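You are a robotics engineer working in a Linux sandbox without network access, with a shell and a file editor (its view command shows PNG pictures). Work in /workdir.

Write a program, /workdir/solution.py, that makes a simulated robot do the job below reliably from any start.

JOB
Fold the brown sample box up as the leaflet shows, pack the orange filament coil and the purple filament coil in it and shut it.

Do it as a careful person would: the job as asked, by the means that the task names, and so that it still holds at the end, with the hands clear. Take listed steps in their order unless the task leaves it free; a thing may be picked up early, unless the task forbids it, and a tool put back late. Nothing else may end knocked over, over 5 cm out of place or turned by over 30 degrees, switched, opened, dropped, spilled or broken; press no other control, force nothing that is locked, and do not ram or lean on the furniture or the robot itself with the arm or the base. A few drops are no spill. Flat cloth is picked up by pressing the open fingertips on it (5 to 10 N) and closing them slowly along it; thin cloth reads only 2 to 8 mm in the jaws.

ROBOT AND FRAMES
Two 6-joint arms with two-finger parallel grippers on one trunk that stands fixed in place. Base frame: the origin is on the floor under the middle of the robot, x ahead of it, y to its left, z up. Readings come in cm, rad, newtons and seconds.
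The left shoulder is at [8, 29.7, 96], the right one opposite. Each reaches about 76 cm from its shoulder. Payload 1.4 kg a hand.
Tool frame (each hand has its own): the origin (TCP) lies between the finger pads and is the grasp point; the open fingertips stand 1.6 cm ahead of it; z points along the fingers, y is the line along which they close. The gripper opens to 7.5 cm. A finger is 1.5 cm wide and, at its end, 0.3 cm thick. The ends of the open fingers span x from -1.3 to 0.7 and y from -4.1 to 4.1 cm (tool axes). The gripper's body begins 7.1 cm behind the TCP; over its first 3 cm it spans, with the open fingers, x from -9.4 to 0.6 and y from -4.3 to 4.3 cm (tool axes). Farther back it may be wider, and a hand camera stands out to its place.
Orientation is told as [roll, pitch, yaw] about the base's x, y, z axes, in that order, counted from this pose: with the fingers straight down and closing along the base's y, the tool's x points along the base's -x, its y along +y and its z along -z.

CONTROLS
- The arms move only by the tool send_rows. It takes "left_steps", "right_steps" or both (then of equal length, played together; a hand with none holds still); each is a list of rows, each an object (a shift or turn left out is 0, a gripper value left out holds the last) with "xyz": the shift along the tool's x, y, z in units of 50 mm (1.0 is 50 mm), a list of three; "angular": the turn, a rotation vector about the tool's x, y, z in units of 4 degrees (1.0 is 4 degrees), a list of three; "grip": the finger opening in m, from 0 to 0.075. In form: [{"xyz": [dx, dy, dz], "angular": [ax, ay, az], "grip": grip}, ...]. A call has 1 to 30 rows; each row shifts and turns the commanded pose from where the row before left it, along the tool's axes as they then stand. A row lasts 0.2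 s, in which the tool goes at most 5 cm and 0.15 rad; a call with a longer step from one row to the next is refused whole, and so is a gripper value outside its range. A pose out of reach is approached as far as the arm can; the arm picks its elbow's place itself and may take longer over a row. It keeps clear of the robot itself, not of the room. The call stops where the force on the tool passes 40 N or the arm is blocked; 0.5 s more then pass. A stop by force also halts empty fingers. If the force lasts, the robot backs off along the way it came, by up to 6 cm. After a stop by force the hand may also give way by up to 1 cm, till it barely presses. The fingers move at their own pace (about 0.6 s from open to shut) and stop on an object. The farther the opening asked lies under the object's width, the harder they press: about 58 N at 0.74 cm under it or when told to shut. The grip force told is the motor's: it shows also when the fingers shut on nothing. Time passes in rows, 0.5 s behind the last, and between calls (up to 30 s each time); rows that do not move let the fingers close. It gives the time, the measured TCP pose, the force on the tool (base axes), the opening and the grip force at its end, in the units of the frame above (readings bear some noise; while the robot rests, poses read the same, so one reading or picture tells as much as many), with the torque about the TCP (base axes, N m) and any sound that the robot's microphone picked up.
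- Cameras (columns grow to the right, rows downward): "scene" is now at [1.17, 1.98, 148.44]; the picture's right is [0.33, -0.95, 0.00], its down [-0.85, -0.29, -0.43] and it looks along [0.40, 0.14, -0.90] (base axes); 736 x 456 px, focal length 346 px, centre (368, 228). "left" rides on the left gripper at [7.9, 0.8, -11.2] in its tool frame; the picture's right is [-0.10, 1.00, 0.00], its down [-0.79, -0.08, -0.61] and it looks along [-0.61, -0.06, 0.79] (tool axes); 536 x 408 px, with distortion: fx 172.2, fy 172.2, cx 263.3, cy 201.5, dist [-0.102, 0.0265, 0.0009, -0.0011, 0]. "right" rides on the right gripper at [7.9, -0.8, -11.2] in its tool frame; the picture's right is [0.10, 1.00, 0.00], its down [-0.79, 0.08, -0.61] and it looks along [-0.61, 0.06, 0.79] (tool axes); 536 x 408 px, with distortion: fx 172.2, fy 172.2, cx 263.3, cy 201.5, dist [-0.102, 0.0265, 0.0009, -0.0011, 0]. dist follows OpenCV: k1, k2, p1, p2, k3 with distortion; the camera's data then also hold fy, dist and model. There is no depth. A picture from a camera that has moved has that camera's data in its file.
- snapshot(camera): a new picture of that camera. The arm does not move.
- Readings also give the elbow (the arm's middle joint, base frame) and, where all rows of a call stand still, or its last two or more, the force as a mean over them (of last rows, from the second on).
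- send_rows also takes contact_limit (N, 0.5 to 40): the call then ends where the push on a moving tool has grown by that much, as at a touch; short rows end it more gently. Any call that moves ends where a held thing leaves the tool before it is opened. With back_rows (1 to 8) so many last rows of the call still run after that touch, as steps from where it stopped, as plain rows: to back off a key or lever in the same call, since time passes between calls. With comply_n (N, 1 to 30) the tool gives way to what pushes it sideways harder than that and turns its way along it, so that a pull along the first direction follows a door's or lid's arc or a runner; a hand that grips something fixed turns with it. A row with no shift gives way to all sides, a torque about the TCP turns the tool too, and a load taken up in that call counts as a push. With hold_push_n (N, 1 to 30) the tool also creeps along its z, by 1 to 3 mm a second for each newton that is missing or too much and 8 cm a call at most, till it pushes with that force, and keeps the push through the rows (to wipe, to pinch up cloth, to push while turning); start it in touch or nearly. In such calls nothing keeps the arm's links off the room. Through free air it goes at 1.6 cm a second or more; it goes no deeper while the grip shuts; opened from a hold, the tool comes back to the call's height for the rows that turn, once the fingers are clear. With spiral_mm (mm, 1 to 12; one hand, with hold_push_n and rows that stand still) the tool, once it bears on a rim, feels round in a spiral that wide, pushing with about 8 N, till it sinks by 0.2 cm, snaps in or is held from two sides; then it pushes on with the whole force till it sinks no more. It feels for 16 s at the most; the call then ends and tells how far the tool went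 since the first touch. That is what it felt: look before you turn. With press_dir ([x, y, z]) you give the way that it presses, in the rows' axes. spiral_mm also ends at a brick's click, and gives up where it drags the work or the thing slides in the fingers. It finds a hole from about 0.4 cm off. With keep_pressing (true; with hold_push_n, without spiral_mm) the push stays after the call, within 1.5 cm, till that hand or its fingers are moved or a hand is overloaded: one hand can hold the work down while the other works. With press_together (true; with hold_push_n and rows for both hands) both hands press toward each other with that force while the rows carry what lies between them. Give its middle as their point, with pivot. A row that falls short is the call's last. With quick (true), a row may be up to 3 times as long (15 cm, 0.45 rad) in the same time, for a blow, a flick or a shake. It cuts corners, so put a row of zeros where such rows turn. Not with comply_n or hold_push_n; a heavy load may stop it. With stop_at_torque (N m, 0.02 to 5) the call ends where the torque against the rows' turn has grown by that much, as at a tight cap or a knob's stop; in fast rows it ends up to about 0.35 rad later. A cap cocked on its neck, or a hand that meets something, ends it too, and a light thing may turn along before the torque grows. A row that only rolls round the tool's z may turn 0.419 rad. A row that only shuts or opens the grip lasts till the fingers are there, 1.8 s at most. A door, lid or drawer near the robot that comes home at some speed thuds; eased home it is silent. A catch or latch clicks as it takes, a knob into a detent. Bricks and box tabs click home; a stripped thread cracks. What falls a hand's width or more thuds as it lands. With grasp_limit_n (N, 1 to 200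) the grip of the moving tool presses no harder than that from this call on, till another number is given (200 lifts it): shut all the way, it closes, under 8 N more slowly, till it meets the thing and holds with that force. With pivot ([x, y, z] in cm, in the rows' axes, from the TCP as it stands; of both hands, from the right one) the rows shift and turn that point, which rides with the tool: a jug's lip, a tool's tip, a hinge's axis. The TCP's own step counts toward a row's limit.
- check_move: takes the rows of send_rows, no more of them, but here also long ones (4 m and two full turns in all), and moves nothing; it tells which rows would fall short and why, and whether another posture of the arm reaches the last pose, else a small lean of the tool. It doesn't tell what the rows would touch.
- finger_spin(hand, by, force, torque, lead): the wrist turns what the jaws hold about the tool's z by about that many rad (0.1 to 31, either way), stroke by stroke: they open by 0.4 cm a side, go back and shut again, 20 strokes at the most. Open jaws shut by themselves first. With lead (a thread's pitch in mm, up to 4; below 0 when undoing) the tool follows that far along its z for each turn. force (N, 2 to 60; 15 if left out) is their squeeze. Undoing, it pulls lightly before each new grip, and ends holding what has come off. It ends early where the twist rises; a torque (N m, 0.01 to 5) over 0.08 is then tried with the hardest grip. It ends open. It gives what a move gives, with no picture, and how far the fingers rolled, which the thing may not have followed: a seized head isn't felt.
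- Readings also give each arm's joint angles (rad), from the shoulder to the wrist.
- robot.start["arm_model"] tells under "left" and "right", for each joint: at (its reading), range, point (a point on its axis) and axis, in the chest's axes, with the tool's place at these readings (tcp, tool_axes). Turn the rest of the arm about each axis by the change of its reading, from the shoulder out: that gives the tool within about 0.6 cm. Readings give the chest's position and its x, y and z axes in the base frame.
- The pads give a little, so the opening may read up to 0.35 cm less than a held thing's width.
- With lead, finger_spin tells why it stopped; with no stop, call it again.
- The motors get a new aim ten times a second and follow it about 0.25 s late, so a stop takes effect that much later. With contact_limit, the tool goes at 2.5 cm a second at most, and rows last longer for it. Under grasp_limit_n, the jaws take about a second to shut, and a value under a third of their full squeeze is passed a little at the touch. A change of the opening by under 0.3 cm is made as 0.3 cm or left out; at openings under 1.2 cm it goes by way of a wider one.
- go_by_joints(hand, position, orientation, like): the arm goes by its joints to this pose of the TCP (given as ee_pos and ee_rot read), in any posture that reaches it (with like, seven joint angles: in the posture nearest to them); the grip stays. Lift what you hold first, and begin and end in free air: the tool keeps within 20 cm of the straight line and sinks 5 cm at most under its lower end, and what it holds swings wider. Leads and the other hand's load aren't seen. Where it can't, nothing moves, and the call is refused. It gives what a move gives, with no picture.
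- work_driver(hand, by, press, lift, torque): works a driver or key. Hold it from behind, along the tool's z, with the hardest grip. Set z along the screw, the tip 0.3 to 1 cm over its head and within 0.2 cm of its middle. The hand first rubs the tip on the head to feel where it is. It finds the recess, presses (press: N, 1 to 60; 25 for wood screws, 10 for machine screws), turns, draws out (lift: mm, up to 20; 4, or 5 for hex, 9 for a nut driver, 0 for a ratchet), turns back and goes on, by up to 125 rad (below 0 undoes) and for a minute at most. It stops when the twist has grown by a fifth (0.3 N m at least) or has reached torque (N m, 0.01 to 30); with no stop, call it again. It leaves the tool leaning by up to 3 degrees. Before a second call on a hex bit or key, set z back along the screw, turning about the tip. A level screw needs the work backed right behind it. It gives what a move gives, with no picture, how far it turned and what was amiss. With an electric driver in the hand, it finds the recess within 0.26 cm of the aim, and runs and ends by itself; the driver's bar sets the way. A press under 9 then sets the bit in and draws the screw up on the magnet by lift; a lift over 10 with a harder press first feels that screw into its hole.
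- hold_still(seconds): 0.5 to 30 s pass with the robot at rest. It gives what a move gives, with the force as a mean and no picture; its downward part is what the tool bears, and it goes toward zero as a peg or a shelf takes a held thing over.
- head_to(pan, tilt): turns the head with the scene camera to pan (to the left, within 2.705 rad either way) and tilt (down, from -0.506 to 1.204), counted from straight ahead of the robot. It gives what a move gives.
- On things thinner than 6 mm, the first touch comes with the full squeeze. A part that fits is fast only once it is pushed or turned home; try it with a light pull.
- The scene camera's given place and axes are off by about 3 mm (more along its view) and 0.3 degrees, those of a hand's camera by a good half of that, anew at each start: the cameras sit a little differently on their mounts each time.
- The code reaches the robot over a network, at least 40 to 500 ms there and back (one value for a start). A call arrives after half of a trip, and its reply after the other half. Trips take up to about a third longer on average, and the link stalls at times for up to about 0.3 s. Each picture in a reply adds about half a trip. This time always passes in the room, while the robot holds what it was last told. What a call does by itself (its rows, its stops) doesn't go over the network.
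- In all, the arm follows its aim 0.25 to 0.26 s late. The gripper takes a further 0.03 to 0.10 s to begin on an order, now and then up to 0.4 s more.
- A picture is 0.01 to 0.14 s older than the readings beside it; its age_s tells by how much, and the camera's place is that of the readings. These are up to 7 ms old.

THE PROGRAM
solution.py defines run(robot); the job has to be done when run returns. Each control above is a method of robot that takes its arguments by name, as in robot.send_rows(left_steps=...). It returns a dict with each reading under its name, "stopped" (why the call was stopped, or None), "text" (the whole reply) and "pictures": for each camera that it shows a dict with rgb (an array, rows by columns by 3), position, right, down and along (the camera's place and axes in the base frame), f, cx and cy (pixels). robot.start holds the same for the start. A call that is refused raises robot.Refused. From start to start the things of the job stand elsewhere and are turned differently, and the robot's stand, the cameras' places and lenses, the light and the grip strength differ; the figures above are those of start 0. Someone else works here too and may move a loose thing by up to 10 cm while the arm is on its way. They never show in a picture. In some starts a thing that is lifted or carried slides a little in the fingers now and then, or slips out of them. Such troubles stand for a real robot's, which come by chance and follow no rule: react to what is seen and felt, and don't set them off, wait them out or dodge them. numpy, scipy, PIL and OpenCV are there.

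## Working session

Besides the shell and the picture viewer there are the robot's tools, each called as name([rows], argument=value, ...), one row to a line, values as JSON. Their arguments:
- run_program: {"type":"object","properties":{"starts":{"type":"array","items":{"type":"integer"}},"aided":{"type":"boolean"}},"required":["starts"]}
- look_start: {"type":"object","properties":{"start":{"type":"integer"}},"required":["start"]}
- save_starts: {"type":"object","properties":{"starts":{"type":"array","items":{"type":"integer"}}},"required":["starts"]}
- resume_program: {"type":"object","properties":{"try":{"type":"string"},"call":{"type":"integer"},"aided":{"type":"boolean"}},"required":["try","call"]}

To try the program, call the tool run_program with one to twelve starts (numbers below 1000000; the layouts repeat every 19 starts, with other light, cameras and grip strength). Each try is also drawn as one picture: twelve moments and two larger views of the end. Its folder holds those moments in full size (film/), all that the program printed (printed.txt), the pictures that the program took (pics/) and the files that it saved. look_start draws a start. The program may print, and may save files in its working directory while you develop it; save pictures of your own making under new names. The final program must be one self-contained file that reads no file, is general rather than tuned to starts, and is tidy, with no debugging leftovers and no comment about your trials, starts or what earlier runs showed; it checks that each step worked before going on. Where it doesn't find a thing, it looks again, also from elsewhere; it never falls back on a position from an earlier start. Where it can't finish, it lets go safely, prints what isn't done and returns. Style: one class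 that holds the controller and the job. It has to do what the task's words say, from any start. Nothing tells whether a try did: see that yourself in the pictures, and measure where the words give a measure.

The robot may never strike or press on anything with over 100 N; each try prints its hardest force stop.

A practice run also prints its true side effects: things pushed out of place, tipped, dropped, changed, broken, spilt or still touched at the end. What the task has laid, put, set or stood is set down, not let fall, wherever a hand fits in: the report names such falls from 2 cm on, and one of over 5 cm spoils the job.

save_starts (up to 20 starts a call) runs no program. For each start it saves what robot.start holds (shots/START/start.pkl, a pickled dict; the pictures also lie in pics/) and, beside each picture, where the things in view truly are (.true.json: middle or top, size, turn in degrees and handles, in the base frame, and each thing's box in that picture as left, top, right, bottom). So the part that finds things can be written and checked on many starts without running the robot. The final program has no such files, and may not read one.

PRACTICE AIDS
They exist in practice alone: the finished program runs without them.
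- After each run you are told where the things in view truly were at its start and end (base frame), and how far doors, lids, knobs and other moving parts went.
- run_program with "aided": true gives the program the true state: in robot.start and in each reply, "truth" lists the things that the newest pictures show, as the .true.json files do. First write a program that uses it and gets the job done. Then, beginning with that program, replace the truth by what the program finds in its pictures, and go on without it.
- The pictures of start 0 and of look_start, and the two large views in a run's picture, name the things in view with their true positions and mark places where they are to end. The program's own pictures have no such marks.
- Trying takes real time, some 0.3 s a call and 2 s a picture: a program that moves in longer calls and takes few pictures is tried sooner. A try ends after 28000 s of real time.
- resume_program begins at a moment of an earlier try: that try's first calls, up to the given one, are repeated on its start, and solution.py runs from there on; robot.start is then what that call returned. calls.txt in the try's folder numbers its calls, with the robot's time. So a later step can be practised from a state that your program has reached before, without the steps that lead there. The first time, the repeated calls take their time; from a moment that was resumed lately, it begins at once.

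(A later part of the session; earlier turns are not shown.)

```bash
cd /workdir && ls && wc -l src/*.py exp.py && cat src/a_head.py
```

```text
__pycache__
an.py
build.sh
cal.pkl
cal.py
cal2.pkl
cal2.py
cal3.py
exp.py
feas.py
fr.py
geo.py
kin.py
lag.py
lay.py
ld.py
lib0.py
lib1.py
mont.py
outl.py
pics
runs
shots
solution.py
src
start0
tab.py
tr.py
tr.sh
trk.py
v
vis0.py
  308 src/a_head.py
  284 src/b_ctrl.py
  335 src/c_job.py
  109 src/dev.py
   32 exp.py
 1068 total
"""Fold a flat mailer box, pack two filament coils in it and shut it.

Lengths are in cm. The box frame has its origin on the table under the middle of the box's floor:
u runs towards the far side wall, v towards the lid, w up. Side -1 is near the robot, side +1 far.
"""
import re
from collections import namedtuple
from contextlib import suppress
from types import SimpleNamespace

import cv2
import numpy as np
from scipy.spatial.transform import Rotation

TABLE = 74.0
CARD = 0.3
TIP = 1.6  # the fingertips stand this far ahead of the TCP
HANDS = ("left", "right")
DOWN = np.diag([-1.0, 1.0, -1.0])
JOINTS = [0, 1, 3, 4, 5, 6]


def unit(vector):
    vector = np.asarray(vector, float)
    return vector / np.maximum(np.linalg.norm(vector, axis=-1, keepdims=True), 1e-9)


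def turn(rotvec):
    """The rotation matrix of a rotation vector."""
    return cv2.Rodrigues(np.asarray(rotvec, float))[0]


def rotvec(matrix):
    return Rotation.from_matrix(matrix).as_rotvec()


def about(axis, degrees):
    return turn(unit(axis) * np.radians(degrees))


def yawed(degrees):
    return about([0, 0, 1], degrees)


def polar(radius, degrees):
    return radius * np.array([np.cos(np.radians(degrees)), np.sin(np.radians(degrees))])


def steps(start, end, most):
    """Evenly spaced values after start up to end, at most so far apart."""
    return np.linspace(start, end, int(abs(end - start) / most) + 2)[1:]


def nearest_rotation(matrix):
    left, _, right = np.linalg.svd(np.asarray(matrix, float))
    return left @ right


def box_panels():
    """name: (parent, a point on the crease, the crease's axis, outline), all on the flat blank."""
    def mirrored(half):
        return half + [(-u, v) for u, v in reversed(half)]

    panels = {
        "floor": (None, (0, 0), (1, 0), mirrored([(7.65, -8.15), (7.65, 8.15)])),
        "front": ("floor", (0, -8.15), (-1, 0), mirrored([(7.65, -13.96), (7.65, -8.15)])),
        "top": ("front", (0, -13.96), (-1, 0), mirrored([(7.35, -14.64), (7.35, -13.96)])),
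        "inner": ("top", (0, -14.64), (-1, 0), mirrored([(7.15, -20.25), (7.3, -14.64)])),
        "back": ("floor", (0, 8.15), (1, 0), mirrored([(7.65, 8.15), (7.65, 13.97)])),
        "lid": ("back", (0, 13.97), (1, 0), mirrored([(7.2, 13.97), (7.2, 29.29)])),
        "flap": ("lid", (0, 29.29), (1, 0), mirrored([(6.75, 29.29), (5.6, 34.3)])),
    }
    side = [(7.65, -7.82), (13.45, -7.82), (13.45, 7.82), (7.65, 7.82)]
    ear = [(7.95, 7.82), (13.25, 7.82), (13.25, 12.1), (12.2, 13.72), (7.95, 13.72)]
    wing = [(7.2, 14.55), (8.2, 14.7), (9.3, 15.4), (10.9, 17.4), (12.2, 19.9), (12.2, 26.6), (7.2, 28.6)]
    for s in (-1, 1):
        panels["side", s] = ("floor", (7.65 * s, 0), (0, -s), [(s * u, v) for u, v in side])
        panels["wing", s] = ("lid", (7.2 * s, 0), (0, -s), [(s * u, v) for u, v in wing])
        for end in (-1, 1):
            panels["ear", s, end] = (("side", s), (0, 7.82 * end), (end, 0), [(s * u, end * v) for u, v in ear])
    return panels


PANELS = box_panels()


def panel_frames(folds):
    """name: (rotation, shift) that carry a point of the flat blank's mid-plane into the box frame."""
    frames = {None: (np.eye(3), np.array([0, 0, CARD / 2]))}
    for name, (parent, point, axis, _) in PANELS.items():
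        rotation, shift = frames[parent]
        fold = about([*axis, 0], folds.get(name, 0.0))
        point = np.array([*point, 0.0])
        frames[name] = (rotation @ fold, shift + rotation @ (point - fold @ point))
    return frames


def panel_sides(name):
    """The start, end and outward normal of each side of a panel's outline."""
    corners = np.array(PANELS[name][3], float)
    ends = np.roll(corners, -1, 0)
    normals = unit((ends - corners)[:, ::-1])  * [1, -1]
    normals *= np.sign(((corners - corners.mean(0)) * normals).sum(1))[:, None]
    return corners, ends, normals


def edge_samples(spacing):
    """Points along cut edges and creases: panel, point, direction, outward normal, is a crease."""
    def on_crease(name, point):
        _, origin, axis, outline = PANELS[name]
        off = np.subtract(outline + [point], origin)
        across, along = off @ [axis[1], -axis[0]], off @ axis
        hinged = along[:-1][np.abs(across[:-1]) < 0.01]
        return name != "floor" and abs(across[-1]) < 0.01 and hinged.min() < along[-1] < hinged.max()

    found = []
    for index, name in enumerate(PANELS):
        children = [child for child in PANELS if PANELS[child][0] == name]
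        for start, end, normal in zip(*panel_sides(name)):
            length = np.linalg.norm(end - start)
            count = int(length / spacing)
            for part in (np.arange(count) + 0.5) / max(count, 1):
                point = start + part * (end - start)
                if not any(on_crease(child, point) for child in children):
                    found.append((index, [*point, 0], [*unit(end - start), 0], [*normal, 0], on_crease(name, point)))
    return [np.array(column) for column in zip(*found)]


SIDES = {name: panel_sides(name) for name in PANELS}
SAMPLES = edge_samples(0.9)
NAMES = list(PANELS)
CARRIED = np.eye(len(NAMES), dtype=bool)  # [panel, crease]: folding that crease moves that panel
for _index, _name in enumerate(NAMES[1:], 1):
    CARRIED[_index] |= CARRIED[NAMES.index(PANELS[_name][0])]

# The estimate: the box's x, y and yaw, the folds (degrees), and for each arm its errors
# (six joint zeros in rad, the base's shift, the camera's shift on its mount), then the head camera's shift and turn.
BOX = slice(0, 3)
FOLDS = slice(3, 3 + len(NAMES))
ERRORS = {"left": slice(FOLDS.stop, FOLDS.stop + 12), "right": slice(FOLDS.stop + 12, FOLDS.stop + 24)}
HEAD = slice(FOLDS.stop + 24, FOLDS.stop + 30)
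SIZE = HEAD.stop
JOINT_FRICTION = np.array([0.006, 0.020, 0.016, 0.032, 0.016, 0.019])  # rad that a joint trails its command
JOINT_STIFFNESS = np.array([8000, 8000, 8000, 760, 760, 760])  # N cm per rad
Waypoint = namedtuple("Waypoint", "position rotation grip push aside step")
Row = namedtuple("Row", "joints grip push aside miss")

# Where the left hand works on the panels that it raises from the table: a point on the crease, the bearing
# away from it, the panel's width, the tool's yaw, and how far the tool may roll there.
Crease = namedtuple("Crease", "place bearing width yaw roll")
CREASES = {"flap": Crease((0, 29.29), 90, 5.0, 0, 60), "inner": Crease((-2, -14.55), -90, 5.7, 0, 45),
           **{("side", s): Crease((7.65 * s, 3), 90 - 90 * s, 5.8, -90, 55) for s in (-1, 1)},
           **{("wing", s): Crease((7.2 * s, 23), 90 - 90 * s, 5.0, -90, 60) for s in (-1, 1)}}


def camera_of(picture):
    axes = nearest_rotation(np.array([picture["right"], picture["down"], picture["along"]]).T)
    return SimpleNamespace(position=np.array(picture["position"], float), axes=axes, f=picture["f"],
                           centre=np.array([picture["cx"], picture["cy"]]), rgb=picture["rgb"],
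                           dist=np.array(picture.get("dist", np.zeros(5)), float))


def project(camera, points):
    local = (points - camera.position) @ camera.axes
    depth = np.maximum(local[..., 2], 1e-3)
    x, y = local[..., 0] / depth, local[..., 1] / depth
    r2 = np.minimum(x * x + y * y, 20)
    k1, k2, p1, p2, k3 = camera.dist
    gain = 1 + r2 * (k1 + r2 * (k2 + r2 * k3))
    return camera.centre + camera.f * np.stack([x * gain + 2 * p1 * x * y + p2 * (r2 + 2 * x * x),
                                                y * gain + 2 * p2 * x * y + p1 * (r2 + 2 * y * y)], -1)


def colour_features(rgb):
    """Brightness, redness and greenness on a log scale, so that the light's strength drops out."""
    log = np.log(cv2.GaussianBlur(rgb.astype(np.float32), (0, 0), 0.6) + 12)
    red, green, blue = cv2.split(log)
    return cv2.merge([(red + green + blue) / 3, 2 * (red - blue), 3 * green - 1.5 * (red + blue)])


def placed_panels(state):
    """Rotation and shift of every panel in the base frame."""
    frames = panel_frames(dict(zip(NAMES, state[FOLDS])))
    yaw = yawed(state[2])
    return (np.array([yaw @ frames[name][0] for name in NAMES]),
            np.array([yaw @ frames[name][1] + [state[0], state[1], TABLE] for name in NAMES]))


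def edge_profiles(camera, features, state, reach, panels=None):
    """For each edge sample in view: how much the picture looks like that edge, reach pixels to either side."""
    rotations, shifts = placed_panels(state)
    chosen = slice(None) if panels is None else panels[SAMPLES[0]]
    panel, point, along, outward, crease = (column[chosen] for column in SAMPLES)
    point, along, outward = (np.einsum("nij,nj->ni", rotations[panel], v) for v in (point, along, outward))
    point += shifts[panel]
    view = unit(camera.position - point)
    distance = np.linalg.norm(camera.position - point, axis=1)
    seen = view @ camera.axes[:, 2] < -0.3
    for index, name in enumerate(NAMES):
        start, eye = (point - shifts[index]) @ rotations[index], (camera.position - shifts[index]) @ rotations[index]
        part = start[:, 2] / (start[:, 2] - eye[2] + 1e-9)
        hit = start[:, :2] + part[:, None] * (eye[:2] - start[:, :2])
        corners, _, normals = SIDES[name]
        inside = ((hit[:, None] - corners) * normals).sum(2).max(1) < 0.3
        seen &= ~(inside & (np.abs(start[:, 2]) > 0.2) & (part > 0) & (part < 1) & (panel != index))
    face = rotations[panel][:, :, 2]
    rim = point + face * np.sign((face * view).sum(1))[:, None] * CARD / 2
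    point = np.where((((outward * view).sum(1) > 0) & ~crease)[:, None], point, rim)
    pixel = project(camera, point)
    seen &= (pixel > 5).all(1) & (pixel < np.array(features.shape[1::-1]) - 5).all(1)
    if seen.sum() < 3:
        return None
    panel, point, along, outward, crease, rim, pixel, distance = (
        v[seen] for v in (panel, point, along, outward, crease, rim, pixel, distance))
    tangent = unit(project(camera, point + 0.1 * along) - pixel)
    normal = tangent[:, ::-1] * [1, -1]
    normal *= np.sign(((project(camera, point + 0.1 * outward) - pixel) * normal).sum(1) + 1e-9)[:, None]
    thickness = np.abs(((project(camera, rim) - pixel) * normal).sum(1))
    scale = np.clip(0.13 * camera.f / distance, 0.75, 2.0)
    offsets = np.arange(-reach, reach + 0.01, 0.5)
    smear = (np.linspace(-2.4, 2.4, 5) * scale[:, None])[:, None, :, None] * tangent[:, None, None]

    def colours(aside):
        grid = pixel[:, None, None] + (offsets + aside[:, None])[:, :, None, None] * normal[:, None, None] + smear
        taken = cv2.remap(features, grid.reshape(len(pixel), -1, 2).astype(np.float32), None, cv2.INTER_LINEAR,
                          borderMode=cv2.BORDER_REPLICATE)
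        return taken.reshape(len(pixel), len(offsets), 5, 3).mean(2)

    inner, middle, outer = (colours(k * (thickness + 1.5 * scale)) for k in (-1, 0, 1))
    before, after = colours(-3 * scale)[..., 0], colours(3 * scale)[..., 0]
    cut = np.linalg.norm(inner - outer, axis=2) + 2 * np.maximum(np.minimum(inner, outer) - middle, 0)[..., 0]
    groove = 2.5 * np.maximum((before + after) / 2 - middle[..., 0] - np.abs(before - after) / 4, 0)
    flat = crease & (np.abs(state[FOLDS])[panel] < 20)
    response = np.sqrt(np.where(flat[:, None], groove, cut)) * ((inner[..., 1] > 0.25) & (outer[..., 1] > 0.15))
    slope = np.stack([((project(camera, point + 0.01 * e) - pixel) * normal).sum(1) / 0.01 for e in np.eye(3)], 1)
    hinges = [(shifts[i] + rotations[i] @ [*PANELS[name][1], 0], rotations[i] @ [*PANELS[name][2], 0])
              for i, name in enumerate(NAMES)]
    by_state = np.zeros((len(pixel), FOLDS.stop))
    by_state[:, :2] = slope[:, :2]
    by_state[:, 2] = np.radians(np.cross(point - [state[0], state[1], 0], slope)[:, 2])
    for index, (origin, axis) in enumerate(hinges[1:], 1):
        by_state[:, FOLDS.start + index] = np.radians(np.cross(point - origin, slope) @ axis) * CARRIED[panel, index]
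    by_camera = -np.hstack([slope, np.cross(point - camera.position, slope)])
    return SimpleNamespace(panel=panel, pixel=pixel, normal=normal, offsets=offsets, response=response,
                           by_state=by_state, by_camera=by_camera)


def arm_of(start, hand):
    model, chest = start["arm_model"][hand], np.array(start["chest position"])
    return SimpleNamespace(at=np.array(model["at"])[JOINTS], limits=np.array(model["range"])[JOINTS],
                           points=np.array(model["point"])[JOINTS] + chest, axes=unit(np.array(model["axis"])[JOINTS]),
                           tcp=np.array(model["tcp"]) + chest, tool=nearest_rotation(np.array(model["tool_axes"]).T))


def forward(arm, joints):
    """The TCP, the tool's axes, and a point on and the direction of each joint's axis."""
    rotation, shift, points, axes = np.eye(3), np.zeros(3), [], []
    for point, axis, angle in zip(arm.points, arm.axes, joints - arm.at):
        points.append(rotation @ point + shift)
        axes.append(rotation @ axis)
        rotation = rotation @ turn(axis * angle)
        shift = points[-1] - rotation @ point
    return rotation @ arm.tcp + shift, rotation @ arm.tool, np.array(points), np.array(axes)


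def jacobian(point, points, axes):
    arms = point - points
    return np.vstack([(axes[:, [1, 2, 0]] * arms[:, [2, 0, 1]] - axes[:, [2, 0, 1]] * arms[:, [1, 2, 0]]).T, axes.T])


def inverse(arm, position, rotation, joints, low, high):
    """Joint angles between low and high for a pose, and by how much (cm) they miss it."""
    weights = np.array([1, 1, 1, 12, 12, 12])
    for _ in range(40):
        tcp, tool, points, axes = forward(arm, joints)
        error = np.r_[position - tcp, cv2.Rodrigues(rotation @ tool.T)[0][:, 0]] * weights
        if error @ error < 1e-4:
            break
        slope = jacobian(tcp, points, axes) * weights[:, None]
        step = np.linalg.solve(slope.T @ slope + 0.5 * np.eye(6), slope.T @ error)
        stuck = ((joints <= low) & (step < 0)) | ((joints >= high) & (step > 0))
        if stuck.any():
            slope[:, stuck] = 0
            step = np.linalg.solve(slope.T @ slope + 0.5 * np.eye(6), slope.T @ error)
        if np.abs(step).max() < 2e-4:
            break
        joints = np.clip(joints + step * min(1, 0.4 / np.abs(step).max()), low, high)
    return joints, np.linalg.norm(error)


def sag(arm, joints):
    """How far the hand's weight bends the wrist joints beyond their readings."""
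    _, tool, points, axes = forward(arm, joints)
    moment = np.cross(points[5] - points, [0, 0, -1.0]) + np.cross(2.2 * tool[:, 2], [0, 0, -1.0])
    return (moment * axes).sum(1) * [0, 0, 0, 0.0025, 0.0025, 0]


def lean(yaw, towards=0.0, tilt=0.0):
    """The upright tool turned by yaw (0: its camera on the -u side), its fingers then tilted towards a bearing."""
    return yawed(towards) @ about([0, -1, 0], tilt) @ yawed(yaw - towards) @ DOWN


class Halted(Exception):
    """A move ended before its last row."""


class Stuck(Exception):
    """The job cannot go on."""
```

```bash
cd /workdir && cat src/b_ctrl.py
```

```text
class BoxPacker:
    def __init__(self, robot):
        self.robot = robot
        self.now = robot.start
        self.arms = {hand: arm_of(robot.start, hand) for hand in HANDS}
        self.state = np.zeros(SIZE)
        spread = np.zeros(SIZE)
        for hand in HANDS:
            spread[ERRORS[hand]] = [0.025, 0.025, 0.025, 0.05, 0.05, 0.05, 0.5, 0.5, 0.3, 0.12, 0.12, 0.12]
        spread[HEAD] = [0.25, 0.25, 0.35, 0.004, 0.004, 0.004]
        self.cov = np.diag(spread ** 2)
        self.sent = {hand: self.read_pose(hand) for hand in HANDS}
        self.aim = {hand: self.joints(hand) for hand in HANDS}
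        self.lead = {hand: np.zeros(6) for hand in HANDS}
        self.grip = {hand: 7.5 for hand in HANDS}
        self.push = {hand: np.zeros(3) for hand in HANDS}
        self.bias = {hand: np.zeros(6) for hand in HANDS}
        self.unsure = {hand: True for hand in HANDS}

    # ---- arms ----

    def joints(self, hand):
        return np.array(self.now[hand + "_joint angles"])[JOINTS]

    def read_pose(self, hand):
        return (np.array(self.now[hand + "_ee_pos"], float),
                Rotation.from_euler("xyz", self.now[hand + "_ee_rot"]).as_matrix() @ DOWN)

    def true_chain(self, hand, joints, state=None):
        """forward() for these readings, with the arm's estimated errors."""
        errors = (self.state if state is None else state)[ERRORS[hand]]
        tcp, tool, points, axes = forward(self.arms[hand], joints + errors[:6] + sag(self.arms[hand], joints))
        return tcp + errors[6:9], tool, points + errors[6:9], axes

    def pose(self, hand):
        return self.true_chain(hand, self.joints(hand))[:2]

    def aimed(self, hand):
        return self.true_chain(hand, self.aim[hand])[:2]

    def solve(self, hand, position, rotation, joints=None):
        """The readings at which the tool truly has this pose, and by how much it is missed."""
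        arm, errors = self.arms[hand], self.state[ERRORS[hand]]
        joints = self.aim[hand] if joints is None else joints
        offset = errors[:6] + sag(arm, joints)
        low, high = arm.limits[:, 0] + 0.05, arm.limits[:, 1] - 0.05
        low[2] = 0.42
        joints, miss = inverse(arm, position - errors[6:9], rotation, joints + offset, low + offset, high + offset)
        return joints - offset, miss

    def plan(self, hand, waypoints, usual):
        """The rows along straight lines through the waypoints."""
        (position, rotation), joints = self.aimed(hand), self.aim[hand]
        grip, push, rows = self.grip[hand], self.push[hand], []
        for goal in waypoints:
            twist = rotvec(goal.rotation @ rotation.T)
            goal_grip = grip if goal.grip is None else goal.grip
            step = goal.step or usual
            count = int(max(1, np.ceil(max(np.linalg.norm(goal.position - position) / step,
                                           np.linalg.norm(twist) / min(0.11, 0.07 * step),
                                           np.linalg.norm(goal.push - push) / 4, abs(goal_grip - grip) / 2.0))))
            count = 1 if step > 50 else count
            for part in np.arange(1, count + 1) / count:
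                joints, miss = self.solve(hand, position + part * (goal.position - position),
                                          turn(part * twist) @ rotation, joints)
                rows.append(Row(joints, grip + part * (goal_grip - grip), push + part * (goal.push - push), goal.aside, miss))
            position, rotation, grip, push = goal.position, goal.rotation, goal_grip, goal.push
        return rows

    def command(self, hand, row):
        """The pose to command for a row: the soft joints are led by their friction and by the wanted push."""
        arm = self.arms[hand]
        tcp, tool, points, axes = forward(arm, row.joints)
        bias = row.push @ jacobian(tcp + tool @ [0, row.aside, TIP], points, axes)[:3] / JOINT_STIFFNESS
        self.lead[hand] = np.clip(self.lead[hand] + (row.joints + bias - self.aim[hand] - self.bias[hand]) / 0.008, -1, 1)
        self.aim[hand], self.bias[hand], self.grip[hand], self.push[hand] = row.joints, bias, row.grip, row.push
        joints = np.clip(row.joints + bias + self.lead[hand] * JOINT_FRICTION, *(arm.limits + [0.01, -0.01]).T)
        return forward(arm, joints)[:2]

    def play(self, plans, **options):
        """Send the rows."""
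        sends = {hand: [] for hand in plans}
        history = []
        for index in range(max(map(len, plans.values()))):
            goals = {}
            for hand, rows in plans.items():
                position, rotation = self.command(hand, rows[min(index, len(rows) - 1)])
                goals[hand] = (position - self.sent[hand][0], rotvec(self.sent[hand][1].T @ rotation))
            count = int(max(max(np.linalg.norm(shift) / 4.9, np.linalg.norm(twist) / 0.147)
                            for shift, twist in goals.values()) / (3 if options.get("quick") else 1)) + 1
            for _ in range(count):
                for hand, (shift, twist) in goals.items():
                    position, rotation = self.sent[hand]
                    sends[hand].append({"xyz": (shift @ rotation / count / 5).tolist(),
                                        "angular": (np.degrees(twist) / count / 4).tolist(),
                                        "grip": float(np.clip(self.grip[hand] / 100, 0, 0.075))})
                    self.sent[hand] = (position + shift / count, rotation @ turn(twist / count))
                history.append(dict(self.sent))
        for first in range(0, len(history), 30):
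            self.now = self.robot.send_rows(**{hand + "_steps": rows[first:first + 30] for hand, rows in sends.items()},
                                            **options)
            short = re.search(r"as far as the arm can: rows? (\d+)", self.now["text"])
            if short or self.now["stopped"]:
                for hand in HANDS if self.now["stopped"] else plans:
                    self.sent[hand] = self.read_pose(hand) if self.now["stopped"] else history[first + int(short[1]) - 1][hand]
                    self.aim[hand], self.unsure[hand] = self.joints(hand), True
                    self.lead[hand], self.bias[hand], self.push[hand] = np.zeros(6), np.zeros(6), np.zeros(3)
                    self.grip[hand] = min(self.now[hand + "_finger_gap"], 7.5) if hand in plans else self.grip[hand]
                raise Halted(self.now["stopped"] or "out of reach")

    def anchor(self, hand):
        """In free air: command the present pose anew, so that the commanded pose is known again."""
        position, rotation = self.read_pose(hand)
        self.now = self.robot.go_by_joints(hand=hand, position=position.tolist(), orientation=self.now[hand + "_ee_rot"],
                                           like=self.now[hand + "_joint angles"])
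        self.sent[hand], self.aim[hand], self.unsure[hand] = (position, rotation), self.joints(hand), False
        self.lead[hand], self.bias[hand], self.push[hand] = np.zeros(6), np.zeros(6), np.zeros(3)

    def move(self, step=2.5, left=None, right=None, **options):
        self.play({hand: self.plan(hand, points, step) for hand, points in zip(HANDS, (left, right)) if points}, **options)

    def swing(self, **goals):
        """Go through free air by the joints."""
        plans, ends = {}, {}
        for hand, goal in goals.items():
            if self.unsure[hand]:
                self.anchor(hand)
            ends[hand] = self.solve(hand, goal.position, goal.rotation)
        count = int(max(np.abs(joints - self.aim[hand]).max() for hand, (joints, _) in ends.items()) / 0.08) + 2
        for hand, (joints, miss) in ends.items():
            grip = self.grip[hand] if goals[hand].grip is None else goals[hand].grip
            plans[hand] = [Row(self.aim[hand] + part * (joints - self.aim[hand]), grip, np.zeros(3), 0.0, miss)
                           for part in np.arange(1, count + 1) / count]
        self.play(plans)

    def back_off(self, hand, grip):
        """After a halt: open so wide and go up into free air."""
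        for _ in range(3):
            position, rotation = self.aimed(hand)
            rise = np.array([0, 0, max(TABLE + 12 - position[2], 1.5)])
            with suppress(Halted):
                self.move(**{hand: [Waypoint(position + part * rise, rotation, grip, np.zeros(3), 0.0, 1.5)
                                    for part in (0.05, 0.1, 1)]})
                break
        self.anchor(hand)

    # ---- the box frame ----

    def point(self, u, v, w):
        return yawed(self.state[2]) @ [u, v, w] + [self.state[0], self.state[1], TABLE]

    def local(self, point):
        return (point - self.point(0, 0, 0)) @ yawed(self.state[2])

    def at(self, tip, rotation, grip=None, aside=0.0, push=(0, 0, 0), step=None):
        """The waypoint that puts the fingertips (or a point aside of them along the tool's y) at a place on the box."""
        rotation = yawed(self.state[2]) @ rotation
        return Waypoint(self.point(*tip) - rotation @ [0, aside, TIP], rotation, grip, yawed(self.state[2]) @ push,
                        aside, step)

    def tip(self, hand, aside=0.0):
        position, rotation = self.pose(hand)
        return self.local(position + rotation @ [0, aside, TIP])

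    def fold(self, name):
        return self.state[FOLDS.start + NAMES.index(name)]

    def expect(self, name, angle, spread):
        index = FOLDS.start + NAMES.index(name)
        self.cov[index, :] = self.cov[:, index] = 0
        self.state[index], self.cov[index, index] = angle, spread ** 2

    def loosen(self, shift, yaw):
        self.cov[BOX, BOX] += np.diag([shift, shift, yaw]) ** 2

    # ---- seeing ----

    def picture(self, name):
        return camera_of(self.robot.snapshot(camera=name)["pictures"][name])

    def corrected(self, name, camera, state):
        """The camera where it truly is by this state, and how its shift and turn depend on the state.

        Six more entries behind the state hold what the arm's errors do not explain in this one picture."""
        slope = np.hstack([np.zeros((6, SIZE)), np.eye(6)])
        position, axes = camera.position, camera.axes
        if name in HANDS:
            read_tcp, read_tool = forward(self.arms[name], self.joints(name))[:2]
            tcp, tool, points, joint_axes = self.true_chain(name, self.joints(name), state)
            position = tcp + tool @ ((position - read_tcp) @ read_tool + state[ERRORS[name]][9:])
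            axes = tool @ read_tool.T @ axes
            slope[:, ERRORS[name]] = np.hstack([jacobian(position, points, joint_axes),
                                                np.vstack([np.hstack([np.eye(3), tool]), np.zeros((3, 6))])])
        else:
            position, axes = position + state[HEAD][:3], turn(state[HEAD][3:]) @ axes
            slope[:, HEAD] = np.eye(6)
        moved = {"position": position + state[SIZE:SIZE + 3], "axes": turn(state[SIZE + 3:]) @ axes}
        return SimpleNamespace(**{**vars(camera), **moved}), slope

    def track(self, name, camera, slack=1):
        """Fit the box's edges to a picture and update the estimate; gives the share of edges that were found."""
        features = colour_features(camera.rgb)
        prior = np.r_[self.state, np.zeros(6)]
        cov = np.diag(np.r_[np.zeros(SIZE), np.repeat([0.12 * slack, 0.006 * slack] if name in HANDS else [0.02, 0.0003], 3) ** 2] + 1e-8)
        cov[:SIZE, :SIZE] += self.cov
        information = np.linalg.inv(cov)
        state = prior.copy()
        spreads = np.sqrt(np.diag(cov)[FOLDS])

        def look(reach, panels=None):
            view, slope = self.corrected(name, camera, state)
            edges = edge_profiles(view, features, state, reach, panels)
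            if edges is not None:
                edges.slope = edges.by_camera @ slope
                edges.slope[:, :FOLDS.stop] += edges.by_state
            return edges

        sure = ~(CARRIED & (spreads > 4)).any(1)
        edges = look(1, sure)
        if edges is not None:
            rigid = cov.copy()
            rigid[FOLDS, :] = rigid[:, FOLDS] = 0
            doubt = np.sqrt(np.percentile(np.einsum("ni,ij,nj->n", edges.slope, rigid, edges.slope), 75))
            if doubt > 2:
                state += self.best_guess(look(min(int(3 * doubt) + 3, 45), sure), rigid)
        for index in np.flatnonzero(spreads > 4):
            sure = ~(CARRIED & (spreads > 4) & (np.arange(len(NAMES)) > index)).any(1)
            angles = state[FOLDS.start + index] + np.arange(-9 * spreads[index], 4.01 * spreads[index], 2.5)
            scores = []
            for angle in angles[angles > -4]:
                state[FOLDS.start + index] = angle
                edges = look(2, CARRIED[:, index] & sure)
                found = 0 if edges is None else (np.minimum(edges.response.max(1), 0.7) - 0.3)[edges.response.any(1)].sum()
                scores.append(found - min(0.15 * ((angle - prior[FOLDS.start + index]) / spreads[index]) ** 2, 1.2))
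            state[FOLDS.start + index] = angles[angles > -4][np.argmax(scores)]
        for reach in (8, 5, 4, 3, 3):
            edges = look(reach)
            if edges is None:
                return 0.0
            response = np.maximum(edges.response - 0.12 - (reach > 5) * np.median(edges.response, 1, keepdims=True), 0)
            step = np.zeros(len(state))
            for width in reach / np.array([2, 2, 3]):
                expected = edges.slope @ step
                peak = (response * np.exp(-(edges.offsets - expected[:, None]) ** 2 / (2 * max(width, 1.5) ** 2))).argmax(1)
                near = response ** 4 * (np.abs(edges.offsets - edges.offsets[peak][:, None]) < 1.6)
                offset = near @ edges.offsets / (near.sum(1) + 1e-12)
                weight = np.minimum(response[np.arange(len(peak)), peak] / 0.2, 1)
                weight = weight / (1 + ((offset - expected) / max(width / 2, 0.7)) ** 2)
                total = edges.slope.T @ (edges.slope * weight[:, None]) / 4 + information
                step = np.linalg.solve(total, edges.slope.T @ (weight * offset) / 4 - information @ (state - prior))
            state += step
        counted = edges.response.any(1)
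        self.found = dict(zip(NAMES, np.bincount(edges.panel, weight > 0.4, len(NAMES))))
        self.fit = (self.corrected(name, camera, state)[0], state, edges, offset, weight)
        share = (weight > 0.4).sum() / (counted.sum() + 20)
        if share > 0.4:
            self.state, self.cov = state[:SIZE], np.linalg.inv(total)[:SIZE, :SIZE]
        return share

    @staticmethod
    def best_guess(edges, cov):
        """The step within a wide uncertainty that lays most edges on something like them."""
        random = np.random.default_rng(0)
        values, vectors = np.linalg.eigh(cov)
        root = vectors * np.sqrt(np.maximum(values, 0))
        _, strengths, directions = np.linalg.svd(edges.slope @ root, full_matrices=False)
        basis = root @ directions[:6].T
        slope = edges.slope @ basis
        strengths = np.maximum(strengths[:basis.shape[1]] / np.sqrt(len(slope)), 1e-3)
        response = np.maximum(np.minimum(edges.response, 0.7) - np.median(edges.response, 1, keepdims=True), 0)
        guesses = random.normal(size=(6000, basis.shape[1])) * 1.3
        for blur, keep in ((4, 150), (3, 60), (2, 20), (1, 5), (0.7, 1)):
            smooth = cv2.GaussianBlur(response, (0, 0), sigmaX=2 * blur, sigmaY=1e-3) * np.sqrt(blur + 1)
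            index = np.rint((guesses @ slope.T - edges.offsets[0]) * 2).astype(int).clip(0, len(edges.offsets) - 1)
            score = smooth[np.arange(len(slope)), index].sum(1) - 0.3 * (guesses ** 2).sum(1)
            best = guesses[np.argsort(-score)[:keep]]
            guesses = np.repeat(best, 3000 // keep, 0)
            guesses = np.vstack([best, guesses + random.normal(size=guesses.shape) * np.minimum(0.5 * blur / strengths, 0.5)])
        return basis @ best[0]

    def see(self, name):
        return self.track(name, self.picture(name))
```

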